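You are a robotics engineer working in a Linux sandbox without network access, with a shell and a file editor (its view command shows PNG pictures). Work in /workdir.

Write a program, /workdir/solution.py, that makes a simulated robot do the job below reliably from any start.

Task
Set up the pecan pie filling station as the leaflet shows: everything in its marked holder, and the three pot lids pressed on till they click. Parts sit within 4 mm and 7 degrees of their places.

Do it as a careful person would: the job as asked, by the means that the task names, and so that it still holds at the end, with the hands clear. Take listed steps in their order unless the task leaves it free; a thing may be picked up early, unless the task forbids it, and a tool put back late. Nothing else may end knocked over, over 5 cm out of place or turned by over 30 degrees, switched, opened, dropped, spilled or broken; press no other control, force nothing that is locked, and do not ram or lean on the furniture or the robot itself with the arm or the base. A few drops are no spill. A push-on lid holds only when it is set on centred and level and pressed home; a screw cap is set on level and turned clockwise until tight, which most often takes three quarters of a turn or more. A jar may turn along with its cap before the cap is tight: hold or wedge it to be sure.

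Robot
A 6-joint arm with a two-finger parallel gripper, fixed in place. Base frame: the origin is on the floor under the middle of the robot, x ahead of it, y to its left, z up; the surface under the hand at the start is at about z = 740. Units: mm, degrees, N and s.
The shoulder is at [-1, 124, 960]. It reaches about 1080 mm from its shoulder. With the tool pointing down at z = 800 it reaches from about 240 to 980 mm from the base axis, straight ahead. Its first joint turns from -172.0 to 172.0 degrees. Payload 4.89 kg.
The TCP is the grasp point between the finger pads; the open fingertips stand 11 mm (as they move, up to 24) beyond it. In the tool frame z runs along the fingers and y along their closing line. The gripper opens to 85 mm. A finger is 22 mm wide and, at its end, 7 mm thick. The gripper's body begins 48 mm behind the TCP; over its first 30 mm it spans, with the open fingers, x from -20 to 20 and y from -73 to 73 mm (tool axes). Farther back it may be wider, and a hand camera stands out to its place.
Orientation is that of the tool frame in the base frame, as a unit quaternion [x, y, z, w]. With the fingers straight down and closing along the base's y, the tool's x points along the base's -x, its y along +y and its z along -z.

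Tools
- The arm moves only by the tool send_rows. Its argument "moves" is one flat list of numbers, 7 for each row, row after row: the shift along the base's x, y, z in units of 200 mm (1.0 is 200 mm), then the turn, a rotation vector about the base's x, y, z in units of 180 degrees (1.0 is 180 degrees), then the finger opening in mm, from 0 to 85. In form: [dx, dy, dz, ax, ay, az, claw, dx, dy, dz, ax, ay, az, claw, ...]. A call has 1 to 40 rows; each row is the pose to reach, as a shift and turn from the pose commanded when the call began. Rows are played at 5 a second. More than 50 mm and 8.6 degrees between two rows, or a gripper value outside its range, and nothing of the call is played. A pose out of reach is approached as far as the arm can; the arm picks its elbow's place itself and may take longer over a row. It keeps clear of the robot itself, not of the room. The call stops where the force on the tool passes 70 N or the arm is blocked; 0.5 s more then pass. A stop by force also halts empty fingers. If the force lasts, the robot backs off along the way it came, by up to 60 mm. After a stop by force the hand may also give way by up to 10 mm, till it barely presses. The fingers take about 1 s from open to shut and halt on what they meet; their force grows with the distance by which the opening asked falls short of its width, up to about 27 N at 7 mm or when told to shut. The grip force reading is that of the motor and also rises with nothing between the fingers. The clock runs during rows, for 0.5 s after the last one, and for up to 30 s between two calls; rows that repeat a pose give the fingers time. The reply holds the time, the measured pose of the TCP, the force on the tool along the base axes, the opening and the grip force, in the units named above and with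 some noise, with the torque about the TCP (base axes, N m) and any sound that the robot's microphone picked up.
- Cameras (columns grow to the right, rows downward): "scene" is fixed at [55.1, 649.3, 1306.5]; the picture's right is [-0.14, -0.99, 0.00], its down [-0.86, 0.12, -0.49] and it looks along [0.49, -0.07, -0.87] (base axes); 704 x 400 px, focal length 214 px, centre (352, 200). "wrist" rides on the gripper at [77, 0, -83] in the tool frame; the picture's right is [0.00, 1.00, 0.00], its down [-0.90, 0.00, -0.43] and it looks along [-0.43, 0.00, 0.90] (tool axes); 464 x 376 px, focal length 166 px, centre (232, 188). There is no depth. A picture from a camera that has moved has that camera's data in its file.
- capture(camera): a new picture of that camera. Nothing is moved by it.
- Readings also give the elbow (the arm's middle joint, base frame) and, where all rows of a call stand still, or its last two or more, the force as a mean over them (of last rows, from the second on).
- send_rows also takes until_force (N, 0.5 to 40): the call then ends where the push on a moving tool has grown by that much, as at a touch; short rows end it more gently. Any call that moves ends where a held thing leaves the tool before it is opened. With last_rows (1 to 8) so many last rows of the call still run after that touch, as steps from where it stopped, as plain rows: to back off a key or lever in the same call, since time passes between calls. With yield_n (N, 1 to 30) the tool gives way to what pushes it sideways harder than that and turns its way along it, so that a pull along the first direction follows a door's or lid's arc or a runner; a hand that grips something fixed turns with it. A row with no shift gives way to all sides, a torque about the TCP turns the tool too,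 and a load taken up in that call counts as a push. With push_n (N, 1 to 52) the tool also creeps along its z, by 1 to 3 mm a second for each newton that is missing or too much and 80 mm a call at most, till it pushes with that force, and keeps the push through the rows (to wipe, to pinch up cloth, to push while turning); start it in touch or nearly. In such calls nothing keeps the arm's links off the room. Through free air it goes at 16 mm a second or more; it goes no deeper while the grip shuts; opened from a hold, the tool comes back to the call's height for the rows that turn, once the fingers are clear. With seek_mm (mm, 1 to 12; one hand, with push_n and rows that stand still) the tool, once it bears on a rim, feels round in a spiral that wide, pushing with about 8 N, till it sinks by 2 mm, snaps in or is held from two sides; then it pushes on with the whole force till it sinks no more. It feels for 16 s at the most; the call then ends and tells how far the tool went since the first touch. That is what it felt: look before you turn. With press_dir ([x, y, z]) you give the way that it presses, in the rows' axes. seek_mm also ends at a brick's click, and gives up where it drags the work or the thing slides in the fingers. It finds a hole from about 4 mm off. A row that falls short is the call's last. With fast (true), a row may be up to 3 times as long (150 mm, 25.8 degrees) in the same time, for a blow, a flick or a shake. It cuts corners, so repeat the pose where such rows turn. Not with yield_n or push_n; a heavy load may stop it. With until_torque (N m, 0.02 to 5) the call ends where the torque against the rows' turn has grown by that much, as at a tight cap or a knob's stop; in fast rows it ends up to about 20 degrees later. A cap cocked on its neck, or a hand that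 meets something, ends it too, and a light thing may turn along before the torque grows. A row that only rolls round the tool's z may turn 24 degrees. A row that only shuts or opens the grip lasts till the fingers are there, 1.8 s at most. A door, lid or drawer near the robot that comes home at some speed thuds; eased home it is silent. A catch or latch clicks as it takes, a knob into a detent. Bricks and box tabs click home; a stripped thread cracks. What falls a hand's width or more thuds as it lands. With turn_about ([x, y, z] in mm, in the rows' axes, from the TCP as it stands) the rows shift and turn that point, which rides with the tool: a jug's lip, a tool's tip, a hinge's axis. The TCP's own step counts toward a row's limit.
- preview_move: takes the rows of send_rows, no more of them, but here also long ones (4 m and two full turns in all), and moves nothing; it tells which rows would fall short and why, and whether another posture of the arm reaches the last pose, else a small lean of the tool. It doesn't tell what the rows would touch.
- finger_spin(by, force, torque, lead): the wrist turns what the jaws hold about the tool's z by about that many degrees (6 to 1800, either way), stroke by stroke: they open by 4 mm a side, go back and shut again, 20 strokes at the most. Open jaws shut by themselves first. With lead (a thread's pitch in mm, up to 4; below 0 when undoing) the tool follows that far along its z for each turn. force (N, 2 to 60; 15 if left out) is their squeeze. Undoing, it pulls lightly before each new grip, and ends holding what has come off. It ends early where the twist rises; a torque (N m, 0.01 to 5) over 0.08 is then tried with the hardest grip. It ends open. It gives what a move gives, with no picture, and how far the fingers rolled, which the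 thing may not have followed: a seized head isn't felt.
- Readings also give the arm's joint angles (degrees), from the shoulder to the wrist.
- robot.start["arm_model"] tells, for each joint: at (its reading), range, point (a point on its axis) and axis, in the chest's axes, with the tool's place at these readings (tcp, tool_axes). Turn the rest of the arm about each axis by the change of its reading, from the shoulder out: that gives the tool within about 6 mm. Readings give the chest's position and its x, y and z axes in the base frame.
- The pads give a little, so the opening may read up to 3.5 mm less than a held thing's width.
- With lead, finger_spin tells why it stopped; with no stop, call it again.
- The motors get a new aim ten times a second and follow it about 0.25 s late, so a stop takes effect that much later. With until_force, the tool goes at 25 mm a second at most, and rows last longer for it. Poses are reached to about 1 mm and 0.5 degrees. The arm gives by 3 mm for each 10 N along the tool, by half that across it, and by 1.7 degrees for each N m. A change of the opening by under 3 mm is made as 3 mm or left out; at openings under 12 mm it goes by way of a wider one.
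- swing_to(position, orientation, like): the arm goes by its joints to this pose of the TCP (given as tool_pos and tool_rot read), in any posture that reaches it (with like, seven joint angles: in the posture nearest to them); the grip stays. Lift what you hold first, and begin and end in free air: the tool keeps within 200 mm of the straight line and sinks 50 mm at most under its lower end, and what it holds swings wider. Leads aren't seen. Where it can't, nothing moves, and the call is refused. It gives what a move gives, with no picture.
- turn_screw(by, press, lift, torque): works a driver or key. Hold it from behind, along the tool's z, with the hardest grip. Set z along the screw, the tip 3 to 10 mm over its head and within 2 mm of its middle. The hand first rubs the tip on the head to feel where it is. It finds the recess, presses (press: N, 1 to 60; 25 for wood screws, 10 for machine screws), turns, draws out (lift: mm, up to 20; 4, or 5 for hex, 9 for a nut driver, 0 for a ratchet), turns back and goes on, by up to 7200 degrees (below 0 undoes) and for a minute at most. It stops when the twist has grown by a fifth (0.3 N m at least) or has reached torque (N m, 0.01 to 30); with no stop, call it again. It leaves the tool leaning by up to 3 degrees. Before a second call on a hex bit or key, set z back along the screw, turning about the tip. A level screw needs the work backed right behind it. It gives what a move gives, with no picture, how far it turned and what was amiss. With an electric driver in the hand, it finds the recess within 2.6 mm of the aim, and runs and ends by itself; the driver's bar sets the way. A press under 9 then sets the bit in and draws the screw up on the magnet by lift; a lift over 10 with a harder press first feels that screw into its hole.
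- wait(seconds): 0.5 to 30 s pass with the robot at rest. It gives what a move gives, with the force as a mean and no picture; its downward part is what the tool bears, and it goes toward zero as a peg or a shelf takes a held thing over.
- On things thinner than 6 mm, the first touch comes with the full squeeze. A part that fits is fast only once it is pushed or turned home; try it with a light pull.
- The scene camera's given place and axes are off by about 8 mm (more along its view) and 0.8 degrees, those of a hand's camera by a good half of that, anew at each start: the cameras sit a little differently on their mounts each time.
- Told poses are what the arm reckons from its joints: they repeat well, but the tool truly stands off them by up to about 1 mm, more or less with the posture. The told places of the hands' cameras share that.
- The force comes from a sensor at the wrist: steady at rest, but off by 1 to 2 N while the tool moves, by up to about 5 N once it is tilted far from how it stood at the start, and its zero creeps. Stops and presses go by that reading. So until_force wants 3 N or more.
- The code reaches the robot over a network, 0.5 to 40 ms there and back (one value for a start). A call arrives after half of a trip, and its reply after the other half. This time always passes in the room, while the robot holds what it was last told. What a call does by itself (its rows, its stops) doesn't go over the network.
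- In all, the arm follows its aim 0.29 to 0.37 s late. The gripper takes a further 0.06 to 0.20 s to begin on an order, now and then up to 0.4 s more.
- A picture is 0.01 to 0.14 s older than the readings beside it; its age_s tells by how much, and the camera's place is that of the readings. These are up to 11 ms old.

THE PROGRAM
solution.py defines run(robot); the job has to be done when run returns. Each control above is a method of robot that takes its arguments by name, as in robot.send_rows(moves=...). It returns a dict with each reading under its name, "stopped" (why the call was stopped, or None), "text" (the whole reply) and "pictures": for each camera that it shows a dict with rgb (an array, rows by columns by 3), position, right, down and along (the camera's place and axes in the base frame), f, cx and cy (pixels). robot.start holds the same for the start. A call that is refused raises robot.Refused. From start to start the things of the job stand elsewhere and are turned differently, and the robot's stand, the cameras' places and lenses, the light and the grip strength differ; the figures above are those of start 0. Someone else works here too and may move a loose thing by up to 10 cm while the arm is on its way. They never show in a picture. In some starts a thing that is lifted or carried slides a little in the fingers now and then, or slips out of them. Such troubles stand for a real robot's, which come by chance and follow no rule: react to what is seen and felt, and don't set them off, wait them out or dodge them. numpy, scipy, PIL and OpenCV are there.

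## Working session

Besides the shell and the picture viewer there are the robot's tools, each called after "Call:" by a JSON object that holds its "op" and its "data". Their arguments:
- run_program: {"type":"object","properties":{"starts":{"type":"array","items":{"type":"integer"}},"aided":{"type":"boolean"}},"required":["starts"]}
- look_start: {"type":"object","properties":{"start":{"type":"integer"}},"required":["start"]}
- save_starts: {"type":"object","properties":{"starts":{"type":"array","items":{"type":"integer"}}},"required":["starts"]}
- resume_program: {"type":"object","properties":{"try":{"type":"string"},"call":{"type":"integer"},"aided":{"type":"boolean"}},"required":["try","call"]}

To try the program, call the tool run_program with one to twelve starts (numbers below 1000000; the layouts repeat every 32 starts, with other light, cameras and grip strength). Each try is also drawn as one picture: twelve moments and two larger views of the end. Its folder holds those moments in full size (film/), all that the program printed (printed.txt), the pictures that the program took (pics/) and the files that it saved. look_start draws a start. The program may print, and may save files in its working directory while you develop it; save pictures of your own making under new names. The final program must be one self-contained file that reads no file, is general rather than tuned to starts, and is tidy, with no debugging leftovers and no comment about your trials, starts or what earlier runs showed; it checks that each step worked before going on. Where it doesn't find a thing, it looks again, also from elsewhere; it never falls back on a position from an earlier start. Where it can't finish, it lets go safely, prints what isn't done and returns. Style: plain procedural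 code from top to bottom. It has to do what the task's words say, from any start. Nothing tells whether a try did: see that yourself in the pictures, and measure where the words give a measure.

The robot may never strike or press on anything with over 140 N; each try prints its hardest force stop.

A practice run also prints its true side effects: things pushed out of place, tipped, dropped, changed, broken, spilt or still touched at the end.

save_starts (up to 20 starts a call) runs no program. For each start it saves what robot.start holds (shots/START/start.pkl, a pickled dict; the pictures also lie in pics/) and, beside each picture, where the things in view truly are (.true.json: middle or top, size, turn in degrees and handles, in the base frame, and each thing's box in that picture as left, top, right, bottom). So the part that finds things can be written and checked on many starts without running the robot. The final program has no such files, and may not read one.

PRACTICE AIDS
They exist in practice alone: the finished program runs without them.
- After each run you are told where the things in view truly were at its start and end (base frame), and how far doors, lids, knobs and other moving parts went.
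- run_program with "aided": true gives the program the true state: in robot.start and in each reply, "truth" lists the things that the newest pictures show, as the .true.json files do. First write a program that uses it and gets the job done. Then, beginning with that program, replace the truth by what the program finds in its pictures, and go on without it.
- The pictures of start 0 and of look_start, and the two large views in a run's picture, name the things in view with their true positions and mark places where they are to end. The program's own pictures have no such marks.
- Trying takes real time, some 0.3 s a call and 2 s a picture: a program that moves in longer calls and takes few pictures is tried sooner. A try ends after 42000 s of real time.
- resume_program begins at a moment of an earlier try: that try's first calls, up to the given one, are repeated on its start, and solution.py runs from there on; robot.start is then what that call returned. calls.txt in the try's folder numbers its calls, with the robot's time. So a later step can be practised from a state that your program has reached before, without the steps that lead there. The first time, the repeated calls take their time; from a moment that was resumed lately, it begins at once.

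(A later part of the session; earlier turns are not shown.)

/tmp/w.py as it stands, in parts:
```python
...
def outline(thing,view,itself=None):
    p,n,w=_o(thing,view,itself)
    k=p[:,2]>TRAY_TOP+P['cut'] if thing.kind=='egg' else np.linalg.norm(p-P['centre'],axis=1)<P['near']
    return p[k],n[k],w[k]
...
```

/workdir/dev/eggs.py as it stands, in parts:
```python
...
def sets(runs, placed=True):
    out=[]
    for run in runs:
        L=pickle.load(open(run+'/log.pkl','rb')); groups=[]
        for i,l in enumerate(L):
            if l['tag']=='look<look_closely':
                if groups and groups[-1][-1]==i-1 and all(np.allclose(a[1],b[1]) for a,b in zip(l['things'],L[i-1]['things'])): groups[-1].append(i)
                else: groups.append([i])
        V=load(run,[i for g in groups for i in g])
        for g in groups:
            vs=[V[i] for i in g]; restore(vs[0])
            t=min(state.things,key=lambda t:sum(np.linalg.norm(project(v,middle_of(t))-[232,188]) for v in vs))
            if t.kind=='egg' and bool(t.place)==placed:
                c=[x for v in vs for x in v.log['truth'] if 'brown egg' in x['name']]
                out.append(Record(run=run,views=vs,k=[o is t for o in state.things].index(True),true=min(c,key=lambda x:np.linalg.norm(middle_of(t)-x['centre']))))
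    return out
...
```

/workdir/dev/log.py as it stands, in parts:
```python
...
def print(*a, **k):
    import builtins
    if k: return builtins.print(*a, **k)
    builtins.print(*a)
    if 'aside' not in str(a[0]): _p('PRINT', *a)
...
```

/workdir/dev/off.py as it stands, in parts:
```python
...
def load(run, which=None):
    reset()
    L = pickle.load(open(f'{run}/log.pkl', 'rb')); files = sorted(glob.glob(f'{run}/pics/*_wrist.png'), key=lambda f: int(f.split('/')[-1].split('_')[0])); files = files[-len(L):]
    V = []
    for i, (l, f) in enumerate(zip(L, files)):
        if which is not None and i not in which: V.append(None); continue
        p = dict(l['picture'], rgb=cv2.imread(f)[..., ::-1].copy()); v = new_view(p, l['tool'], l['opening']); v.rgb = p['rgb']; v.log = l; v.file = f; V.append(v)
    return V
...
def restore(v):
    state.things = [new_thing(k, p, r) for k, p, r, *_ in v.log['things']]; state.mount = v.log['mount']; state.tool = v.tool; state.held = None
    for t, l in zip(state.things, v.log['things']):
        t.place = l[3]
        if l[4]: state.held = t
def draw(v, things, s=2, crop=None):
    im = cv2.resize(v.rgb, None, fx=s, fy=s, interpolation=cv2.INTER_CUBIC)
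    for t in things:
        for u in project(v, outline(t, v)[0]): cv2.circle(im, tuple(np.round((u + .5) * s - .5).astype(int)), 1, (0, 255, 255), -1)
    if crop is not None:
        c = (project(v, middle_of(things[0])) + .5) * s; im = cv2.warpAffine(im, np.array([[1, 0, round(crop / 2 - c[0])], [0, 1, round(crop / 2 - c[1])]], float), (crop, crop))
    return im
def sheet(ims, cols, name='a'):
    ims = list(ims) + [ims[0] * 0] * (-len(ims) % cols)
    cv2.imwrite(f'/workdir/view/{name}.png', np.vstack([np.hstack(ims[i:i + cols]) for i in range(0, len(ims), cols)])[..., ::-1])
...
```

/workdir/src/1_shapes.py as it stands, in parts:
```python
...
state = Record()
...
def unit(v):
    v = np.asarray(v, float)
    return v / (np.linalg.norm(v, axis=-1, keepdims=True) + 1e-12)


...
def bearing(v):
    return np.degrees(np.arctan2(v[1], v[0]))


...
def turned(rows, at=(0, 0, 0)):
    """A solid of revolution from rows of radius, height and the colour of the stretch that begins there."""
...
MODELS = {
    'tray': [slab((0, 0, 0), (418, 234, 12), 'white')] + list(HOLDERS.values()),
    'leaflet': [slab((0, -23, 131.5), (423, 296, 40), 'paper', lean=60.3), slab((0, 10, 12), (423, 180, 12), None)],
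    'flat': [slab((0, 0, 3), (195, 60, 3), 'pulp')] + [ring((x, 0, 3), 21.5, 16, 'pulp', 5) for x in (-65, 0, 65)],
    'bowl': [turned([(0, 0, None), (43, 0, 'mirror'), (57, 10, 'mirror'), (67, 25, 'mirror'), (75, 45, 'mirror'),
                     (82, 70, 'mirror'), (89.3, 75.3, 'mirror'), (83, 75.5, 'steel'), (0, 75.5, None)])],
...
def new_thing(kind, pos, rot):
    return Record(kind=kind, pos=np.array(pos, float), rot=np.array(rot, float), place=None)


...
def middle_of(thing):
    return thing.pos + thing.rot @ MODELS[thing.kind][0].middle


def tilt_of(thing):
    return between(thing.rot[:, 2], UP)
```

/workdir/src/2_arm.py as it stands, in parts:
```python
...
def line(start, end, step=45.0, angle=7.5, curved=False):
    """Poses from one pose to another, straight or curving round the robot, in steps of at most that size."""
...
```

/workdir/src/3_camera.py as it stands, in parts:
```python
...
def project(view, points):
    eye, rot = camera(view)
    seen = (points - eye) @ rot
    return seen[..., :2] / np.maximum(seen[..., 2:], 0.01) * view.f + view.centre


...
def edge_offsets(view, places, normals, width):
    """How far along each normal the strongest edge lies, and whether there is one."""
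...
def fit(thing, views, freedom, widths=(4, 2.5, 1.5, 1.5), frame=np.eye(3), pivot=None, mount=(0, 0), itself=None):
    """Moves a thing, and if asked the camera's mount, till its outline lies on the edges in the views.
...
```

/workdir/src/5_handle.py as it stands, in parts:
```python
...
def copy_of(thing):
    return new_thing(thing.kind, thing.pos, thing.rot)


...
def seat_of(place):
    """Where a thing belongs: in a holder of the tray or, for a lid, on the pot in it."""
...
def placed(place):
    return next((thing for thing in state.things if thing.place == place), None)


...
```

View /workdir/view/a.png

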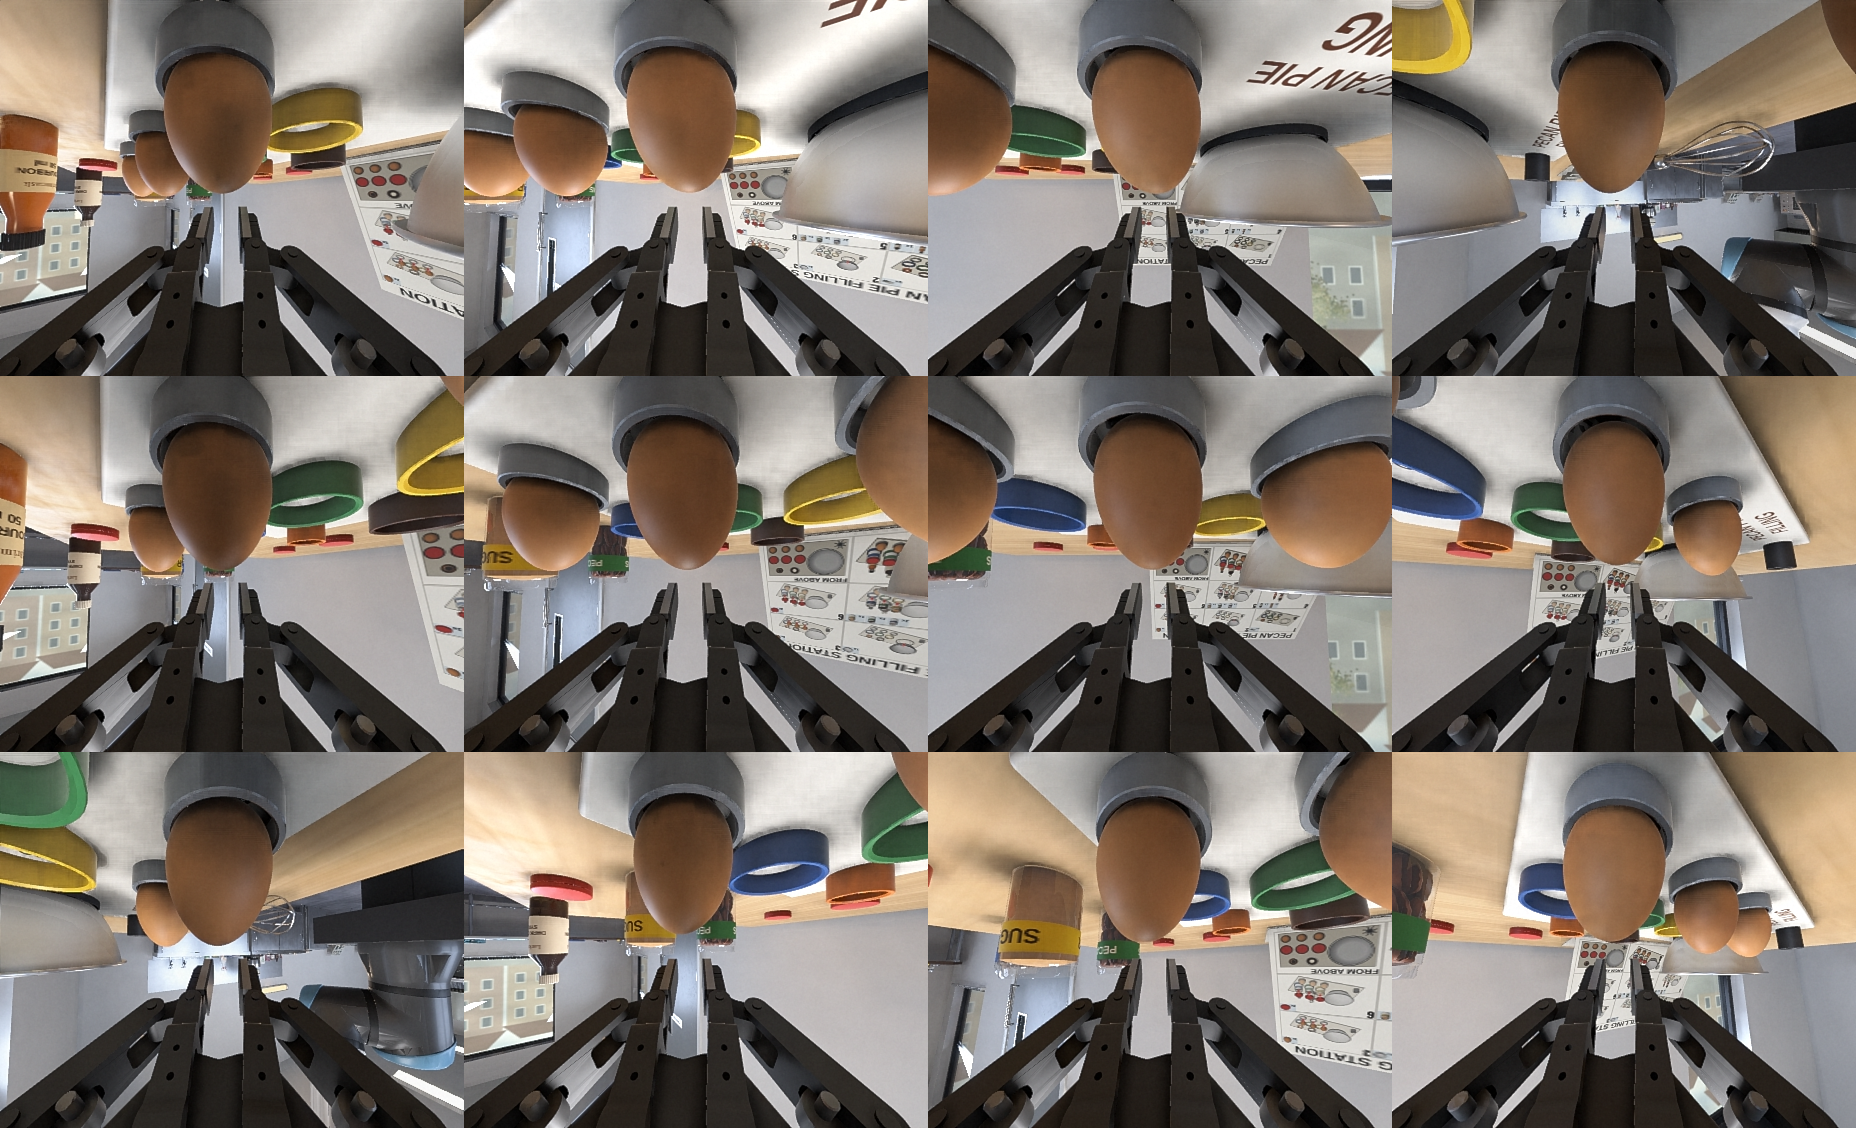

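```bash
cd /workdir; cat > /tmp/e1.py <<'E'
exec(open('/workdir/dev/off.py').read())
V=load('runs/018_start24'); restore(V[0]); state.tray=state.things[0]
G={'egg 1':(V[0:4],11),'egg 2':(V[4:9],5),'egg 3':(V[9:14],7)}
def model(R,H,a,b,n=37):
    s=-np.cos(np.linspace(0,np.pi,n)); r=R*np.sqrt(1-s*s)*(1-a*s+b*s*s); MODELS['egg']=[turned([(x,H*(1+z),'shell') for x,z in zip(r,s)])]
E
cat > /tmp/a.py <<'E'
exec(open('/tmp/e1.py').read())
model(21.15,28.5,.134,.02)
ims=[]
for p,(vs,tr) in G.items():
    e=placed(p)
    r=fit(e,vs,[4,4,3,8,8,8],(8,5,3,2,1.5)); print(p,tr,np.round(r,2),tilt_of(e),e.rot[:2,2]*57.3,middle_of(e))
    for v in vs:
        c=copy_of(e); r=fit(c,[v],[4,4,3,8,8,8],(3,2,1.5,1.5),itself=e); right=unit(v.rot[:,0]*[1,1,0])
        print('   ',np.round(r,2),'side tilt own %.1f joint %.1f'%(c.rot[:,2]@right*57.3,e.rot[:,2]@right*57.3), 'shift',(middle_of(c)-middle_of(e))@v.rot)
        ims.append(draw(v,[e],3,460))
sheet(ims[:8],4)
E
python3 /tmp/a.py
```

```text
egg 1 11 [  0.97 615.16   0.21] 9.642399253682555 [-1.47  9.48] [521.51  14.37 779.28]
    [  1.   143.45   0.08] side tilt own 4.0 joint 3.5 shift [-0.1   0.06 -0.92]
    [  1.   149.57   0.13] side tilt own 7.6 joint 7.5 shift [ 0.21  0.2  -0.46]
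    [  1.   154.56   0.11] side tilt own 9.3 joint 9.5 shift [-0.09  0.1  -0.01]
    [  1.   167.97   0.09] side tilt own -3.3 joint -3.5 shift [-0.07 -0.23 -0.01]
egg 2 5 [  0.96 821.06   0.21] 5.3626179274623516 [3.03 4.42] [512.01 -62.62 779.61]
    [  0.99 150.11   0.13] side tilt own 3.7 joint 4.8 shift [ 0.13  0.19 -0.71]
    [  0.99 157.88   0.13] side tilt own 5.0 joint 5.3 shift [ 0.1   0.08 -0.33]
    [  1.   160.78   0.12] side tilt own 4.6 joint 4.4 shift [-0.04  0.11 -0.08]
    [  1.   180.81   0.13] side tilt own 2.6 joint 2.3 shift [-0.06  0.1  -0.07]
    [  0.97 155.37   0.11] side tilt own -3.3 joint -4.8 shift [-0.24 -0.33 -0.51]
egg 3 7 [  0.97 775.19   0.22] 6.493619000369537 [-0.59 -6.45] [ 499.19 -143.31  779.51]
    [  0.99 154.95   0.11] side tilt own -4.3 joint -3.8 shift [ 0.01  0.19 -0.49]
    [  0.99 172.95   0.13] side tilt own -6.9 joint -5.9 shift [ 0.01  0.53 -0.11]
    [  0.98 151.12   0.11] side tilt own -5.4 joint -5.3 shift [ 0.06 -0.03 -0.19]
    [  0.97 137.7    0.11] side tilt own -2.1 joint -2.7 shift [-0.09 -0.13 -0.73]
    [  0.99 158.31   0.12] side tilt own 3.7 joint 3.7 shift [-0.02 -0.07 -0.33]
```

View /workdir/view/a.png

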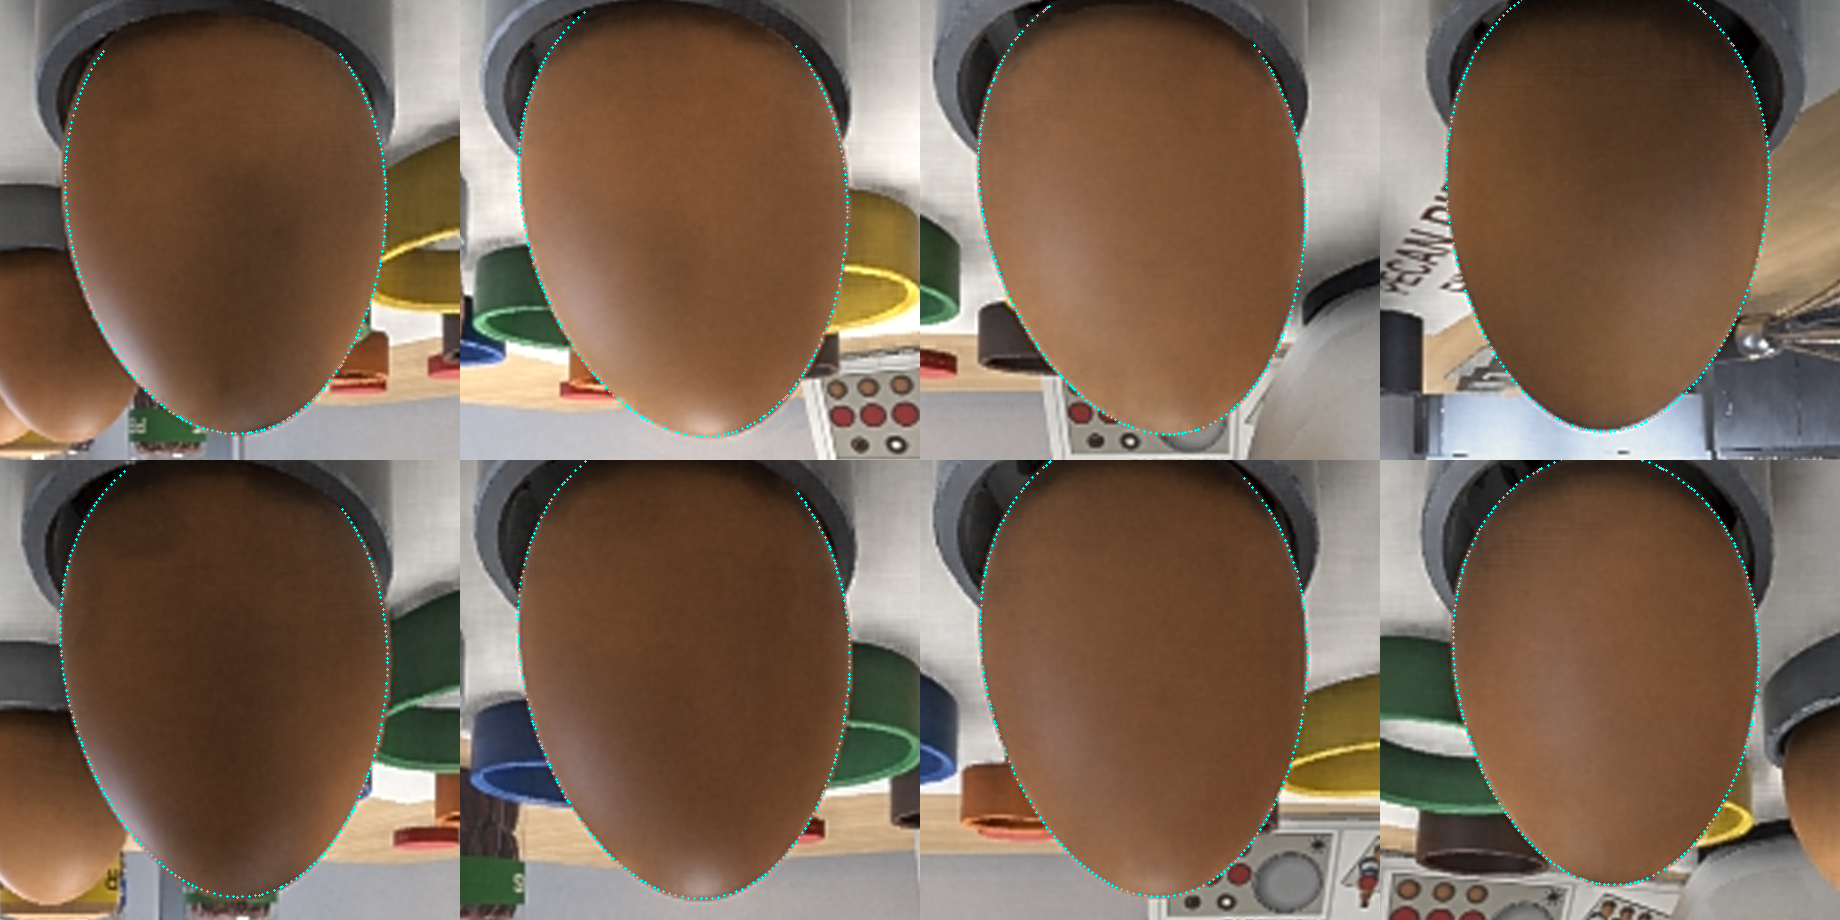

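```bash
cd /workdir; cat > /tmp/a.py <<'E'
exec(open('/tmp/e1.py').read())
for x in V[0].log['truth']:
    if 'egg' in x['name']: print(x)
S=set()
for s in range(32):
    for c in ('scene','wrist'):
        for x in json.load(open(f'/workdir/shots/{s}/pics/000_{c}.true.json'))['things']:
            if 'brown egg' in x['name']: S.add((tuple(x['size']),x['tilt'],x['centre'][2]))
print(S)
def joint(e,vs):
    for v in vs: v.pos0=getattr(v,'pos0',v.pos); v.pos=v.pos0
    fit(e,vs,[4,4,3,8,8,8],(8,5,3,2,1.5))
    for k in range(4):
        for v in vs: c=copy_of(e); fit(c,[v],[1,1,1,0,0,0],(2,),itself=e); v.pos=v.pos-(c.pos-e.pos)
        r=fit(e,vs,[4,4,3,8,8,8],(2,1.5))
    return r
model(21.15,28.5,.134,.02)
im=np.full((900,1500,3),255,np.uint8)
for j,(p,(vs,tr)) in enumerate(G.items()):
    e=placed(p); r=joint(e,vs); print(p,tr,np.round(r,2),tilt_of(e),e.rot[:2,2]*57.3)
    cv2.line(im,(0,150+300*j),(1500,150+300*j),(0,0,0))
    for v,col in zip(vs,[(255,0,0),(0,160,0),(0,0,255),(200,0,200),(0,180,180)]):
        pts,n,w=outline(e,v); u=project(v,pts); o,f=edge_offsets(v,u,n,2); c=project(v,middle_of(e)); sg=np.sign(((u-c)*n).sum(1))
        loc=(pts-e.pos)@e.rot; side=np.sign((u-c)[:,0])
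        for a,b in zip(np.degrees(np.arctan2(*(u-c).T)),o*sg): cv2.circle(im,(int(750+a*4.5),int(150+300*j-b*150)),2,col,-1)
cv2.imwrite('view/a.png',im)
E
python3 /tmp/a.py
```

```text
{'name': 'brown egg', 'centre': [521.0, 15.0, 779.0], 'size': [43.0, 43.0, 57.0], 'yaw': -170.0, 'tilt': 11, 'foot_top_z': [747.0, 811.0]}
{'name': 'brown egg', 'centre': [498.0, -143.0, 779.0], 'size': [43.0, 43.0, 57.0], 'yaw': -16.0, 'tilt': 7, 'foot_top_z': [748.0, 810.0]}
{'name': 'brown egg', 'centre': [512.0, -63.0, 779.0], 'size': [43.0, 43.0, 57.0], 'yaw': 46.0, 'tilt': 5, 'foot_top_z': [749.0, 810.0]}
{'name': 'egg flat', 'centre': [445.0, 400.0, 749.0], 'size': [195.0, 60.0, 19.0], 'yaw': -90.0, 'tilt': 0, 'foot_top_z': [740.0, 759.0]}
{((43.0, 43.0, 57.0), 104, 760.0), ((43.0, 43.0, 57.0), 107, 760.0), ((43.0, 43.0, 57.0), 74, 762.0), ((43.0, 43.0, 57.0), 98, 760.0), ((43.0, 43.0, 57.0), 98, 759.0), ((43.0, 43.0, 57.0), 81, 762.0), ((43.0, 43.0, 57.0), 0, 772.0), ((43.0, 43.0, 57.0), 105, 759.0), ((43.0, 43.0, 57.0), 2, 772.0), ((43.0, 43.0, 57.0), 78, 762.0), ((43.0, 43.0, 57.0), 87, 761.0), ((43.0, 43.0, 57.0), 82, 761.0), ((43.0, 43.0, 57.0), 51, 765.0), ((43.0, 43.0, 57.0), 88, 761.0), ((43.0, 43.0, 57.0), 100, 760.0), ((43.0, 43.0, 57.0), 115, 760.0), ((43.0, 43.0, 57.0), 89, 760.0), ((43.0, 43.0, 57.0), 95, 760.0)}
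egg 1 11 [  1.   616.42   0.11] 9.571754024841999 [-1.36  9.43]
egg 2 5 [  0.99 812.78   0.14] 4.773964024095549 [1.75 4.43]
egg 3 7 [  0.99 768.69   0.13] 6.654895429244123 [-1.02 -6.56]
```

View /workdir/view/a.png

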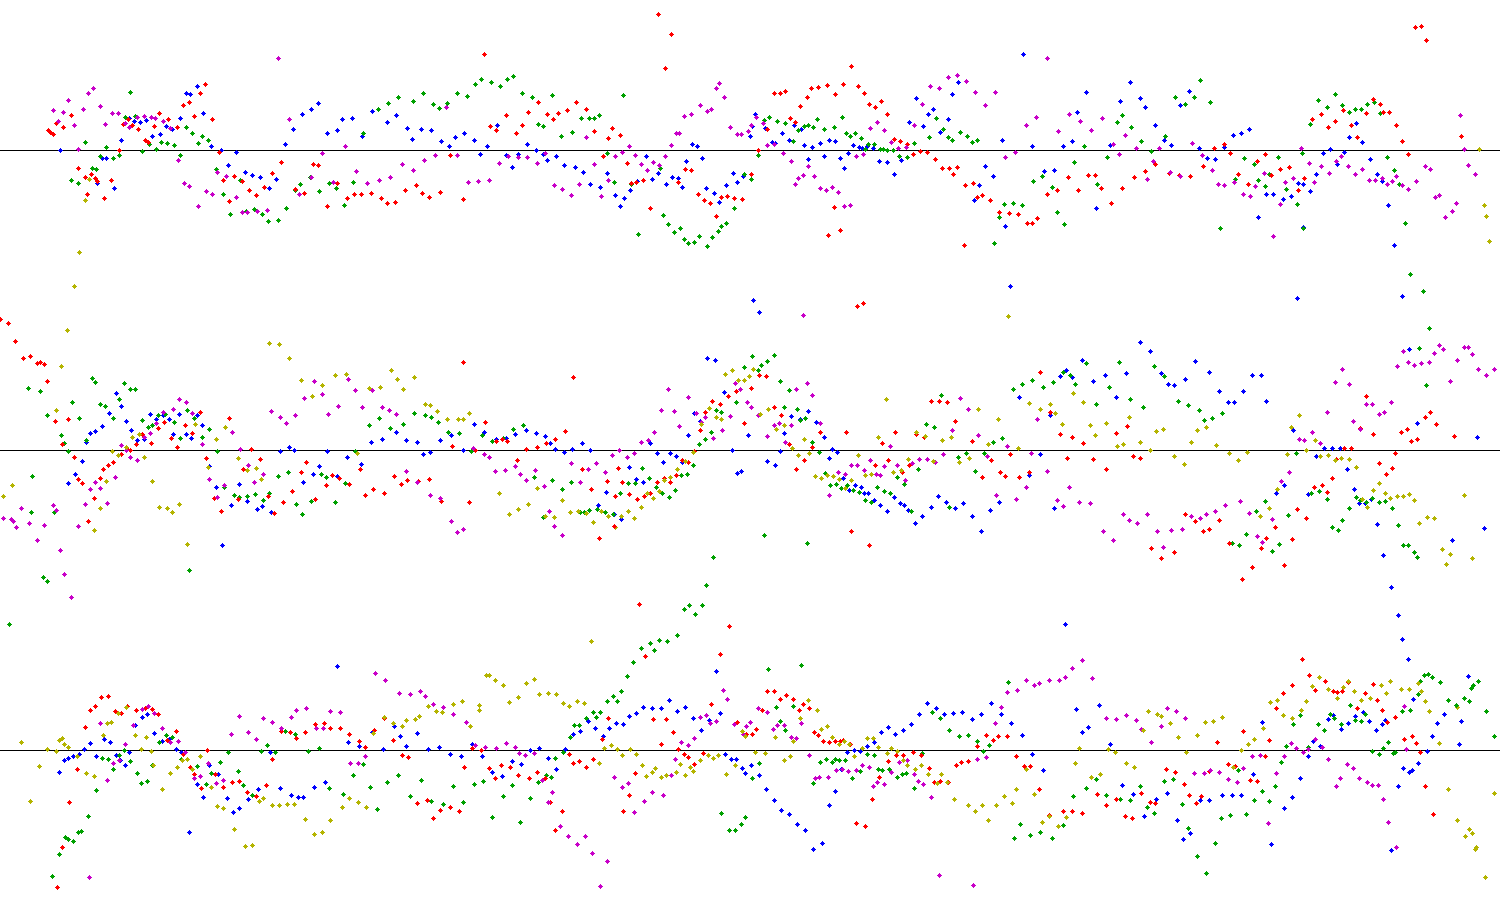

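```bash
cd /workdir; cat >> /tmp/e1.py <<'E'
def cupmodel(r=21,w=3,h=14):
    MODELS['cup']=[turned([(r,0,None),(r+w,0,'grey'),(r+w,h,'grey'),(r,h,'grey'),(r,0,None)])]
def register(e,vs):
    res=[]
    for v in vs:
        v.pos0=getattr(v,'pos0',v.pos); v.pos=v.pos0
        p=seat_of(e.place).pos; c=new_thing('cup',p,np.eye(3)); res.append(fit(c,[v],[1,1,1,0,0,0],(5,3,2,1.5),itself=state.tray)+tuple(c.pos-p)); v.pos=v.pos0-(c.pos-p)
    return np.array(res)
E
cat > /tmp/a.py <<'E'
exec(open('/tmp/e1.py').read())
model(21.15,28.5,.134,.02)
for p,(vs,tr) in G.items(): fit(placed(p),vs,[4,4,3,8,8,8],(8,5,3,2,1.5))
for a in [(21,3,14),(21.3,2.7,14),(20.7,3.3,14),(21,3.3,14),(21,2.7,14),(21,3,14.5),(21,3,13.5)]:
    cupmodel(*a); R=np.vstack([register(placed(p),vs) for p,(vs,tr) in G.items()]); print(a,R.mean(0).round(3).tolist())
cupmodel(); ims=[]
for p,(vs,tr) in G.items():
    e=placed(p); print(register(e,vs)); r=fit(e,vs,[4,4,3,8,8,8],(3,2,1.5,1.5)); s=seat_of(p).pos
    c=e.pos+20.5*e.rot[:,2]-s
    print(p,tr,np.round(r,2),'tilt %.1f az %.0f c %.2f az %.0f z %.2f'%(tilt_of(e),bearing(e.rot[:,2]),np.hypot(*c[:2]),bearing(c),c[2]))
    cup=new_thing('cup',s,np.eye(3))
    for v in vs:
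        im=cv2.resize(v.rgb[:130,142:322],None,fx=5,fy=5,interpolation=cv2.INTER_CUBIC)
        for u in project(v,outline(cup,v,state.tray)[0])-[142,0]: cv2.circle(im,tuple(np.round((u+.5)*5-.5).astype(int)),1,(0,255,255),-1)
        ims.append(im)
sheet(ims[1::4],2)
E
python3 /tmp/a.py
```

```text
(21, 3, 14) [0.899, 113.796, 0.234, -0.234, 0.109, -0.432]
(21.3, 2.7, 14) [0.914, 116.078, 0.176, -0.213, 0.098, -0.232]
(20.7, 3.3, 14) [0.841, 111.669, 0.245, -0.289, 0.127, -0.587]
(21, 3.3, 14) [0.858, 112.303, 0.244, -0.01, 0.11, -0.912]
(21, 2.7, 14) [0.919, 115.121, 0.206, -0.501, 0.129, 0.084]
(21, 3, 14.5) [0.813, 112.725, 0.248, -0.199, 0.112, -0.712]
(21, 3, 13.5) [0.906, 114.341, 0.197, -0.271, 0.087, 0.049]
[[  0.91 115.17   0.22  -0.24   0.65  -0.52]
 [  0.81 106.34   0.24  -0.31   0.29  -0.47]
 [  0.87 109.86   0.22  -0.54  -0.12  -0.37]
 [  0.93 115.03   0.2    0.21  -0.32  -0.46]]
egg 1 11 [  0.99 641.74   0.2 ] tilt 9.9 az 102 c 1.67 az 78 z 20.37
[[  0.95 107.67   0.19  -0.3    0.74  -0.31]
 [  0.89 106.32   0.21  -0.62   0.37  -0.5 ]
 [  0.87 110.39   0.23  -0.72  -0.08  -0.64]
 [  0.88 118.76   0.26  -0.6   -0.25  -0.28]
 [  0.93 115.67   0.24   0.22  -0.33  -0.68]]
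egg 2 5 [  0.98 849.93   0.16] tilt 4.6 az 71 c 2.04 az 49 z 20.62
[[  0.93 108.32   0.23  -0.22   0.72  -0.44]
 [  0.91 117.8    0.25  -0.28   0.42  -0.02]
 [  0.92 123.69   0.27  -0.26  -0.04  -0.43]
 [  0.91 114.98   0.24   0.11  -0.17  -0.82]
 [  0.91 123.14   0.26   0.28  -0.35  -0.11]]
egg 3 7 [  0.99 791.15   0.17] tilt 6.6 az -98 c 1.68 az -116 z 20.53
```

View /workdir/view/a.png

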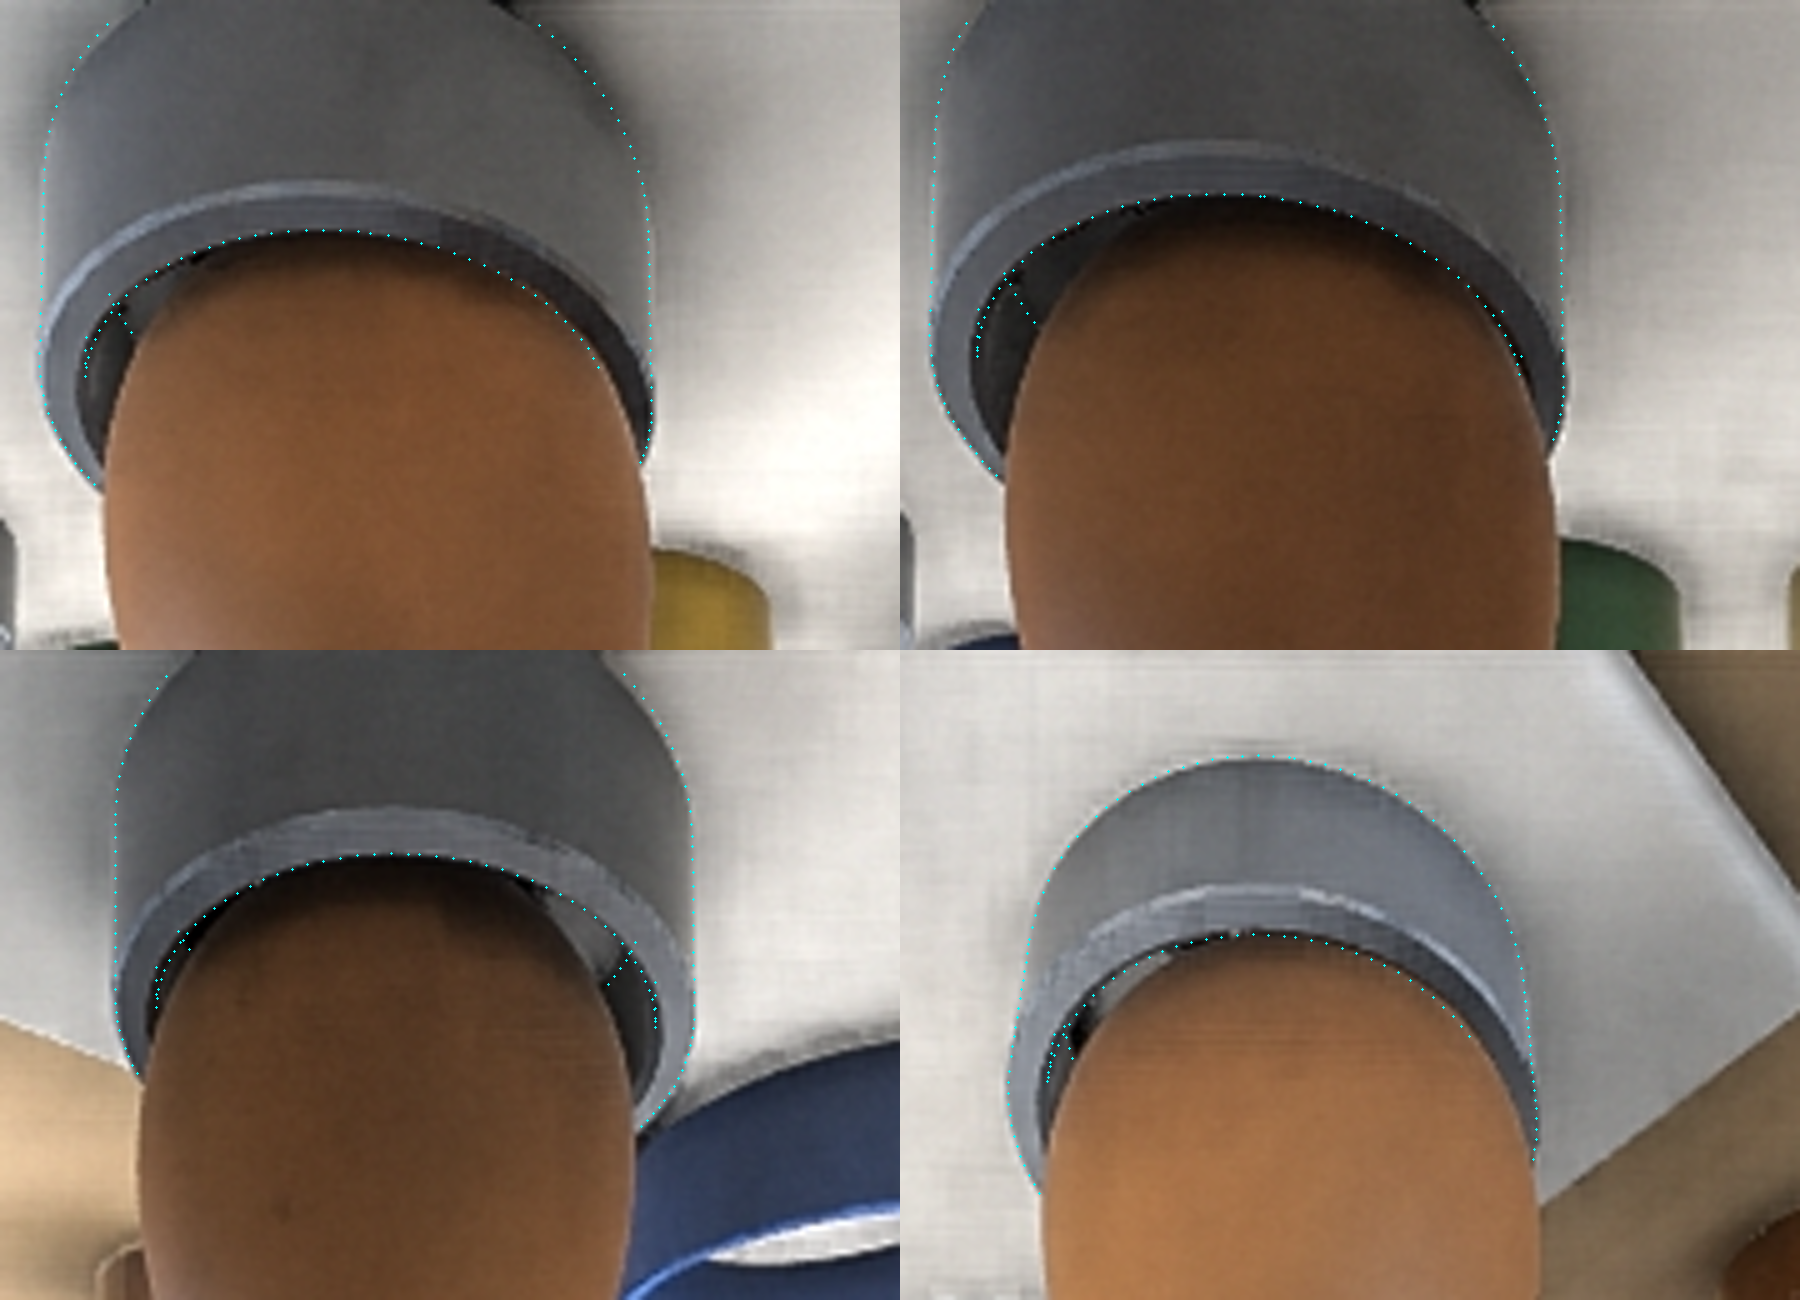

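```bash
cd /workdir; cat > /tmp/a.py <<'E'
exec(open('/tmp/e1.py').read())
from scipy.optimize import minimize
model(21.15,28.5,.134,.02)
for p,(vs,tr) in G.items(): fit(placed(p),vs,[4,4,3,8,8,8],(8,5,3,2,1.5))
def f(a):
    cupmodel(*a); R=np.vstack([register(placed(p),vs) for p,(vs,tr) in G.items()]); f.R=R; return R[:,2].mean()+.3*(1-R[:,0].mean())
r=minimize(f,[21.3,2.6,13.6],method='Nelder-Mead',options=dict(initial_simplex=np.array([21.3,2.6,13.6])+np.vstack([[0,0,0],.25*np.eye(3)]),maxfev=50)); print(r.x,r.fun,f(r.x),f.R.mean(0)); print(f.R)
def g(a):
    model(*a); out=[]
    for p,(vs,tr) in G.items():
        e=placed(p); out.append(fit(e,vs,[4,4,3,8,8,8],(2,1.5,1.5)))
    out=np.array(out); return out[:,2].mean()+.3*(1-out[:,0].mean())
x0=np.array([21.15,28.5,.134,.02])
r=minimize(g,x0,method='Nelder-Mead',options=dict(initial_simplex=x0+np.vstack([[0,0,0,0],np.diag([.15,.2,.02,.02])]),maxfev=70)); print(r.x.round(3).tolist(),g(x0),g(r.x))
for p,(vs,tr) in G.items():
    e=placed(p); s=seat_of(p).pos; c=e.pos+20.5*e.rot[:,2]-s
    print(p,tr,'tilt %.1f az %.0f c %.2f az %.0f z %.2f'%(tilt_of(e),bearing(e.rot[:,2]),np.hypot(*c[:2]),bearing(c),c[2]))
E
time python3 /tmp/a.py
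```

```text
[21.36  2.55 13.79] 0.1716350406929614 0.1716350406929614 [  0.91 115.7    0.15  -0.31   0.1    0.2 ]
[[  0.92 118.48   0.13  -0.39   0.88   0.19]
 [  0.86 109.32   0.16  -0.3    0.35   0.1 ]
 [  0.89 113.14   0.14  -0.57  -0.17   0.17]
 [  0.93 113.77   0.14   0.26  -0.37   0.12]
 [  0.94 110.98   0.12  -0.37   0.92   0.38]
 [  0.91 108.98   0.16  -0.6    0.49   0.1 ]
 [  0.85 112.62   0.17  -0.73  -0.06  -0.07]
 [  0.89 118.57   0.17  -0.73  -0.29   0.42]
 [  0.92 114.94   0.17   0.33  -0.37  -0.12]
 [  0.95 109.13   0.11  -0.35   0.88   0.27]
 [  0.89 120.45   0.17  -0.44   0.39   0.65]
 [  0.92 126.5    0.13  -0.56  -0.17   0.25]
 [  0.93 117.98   0.13  -0.23  -0.6   -0.04]
 [  0.99 125.01   0.14   0.39  -0.53   0.36]]
[21.067, 28.581, 0.13, 0.006] 0.17185942525043116 0.1504176534570673
egg 1 11 tilt 9.9 az 101 c 1.62 az 79 z 19.66
egg 2 5 tilt 4.6 az 69 c 1.92 az 50 z 19.90
egg 3 7 tilt 6.6 az -98 c 1.60 az -116 z 19.82
real	0m52.315s
user	0m49.493s
sys	0m0.192s
```

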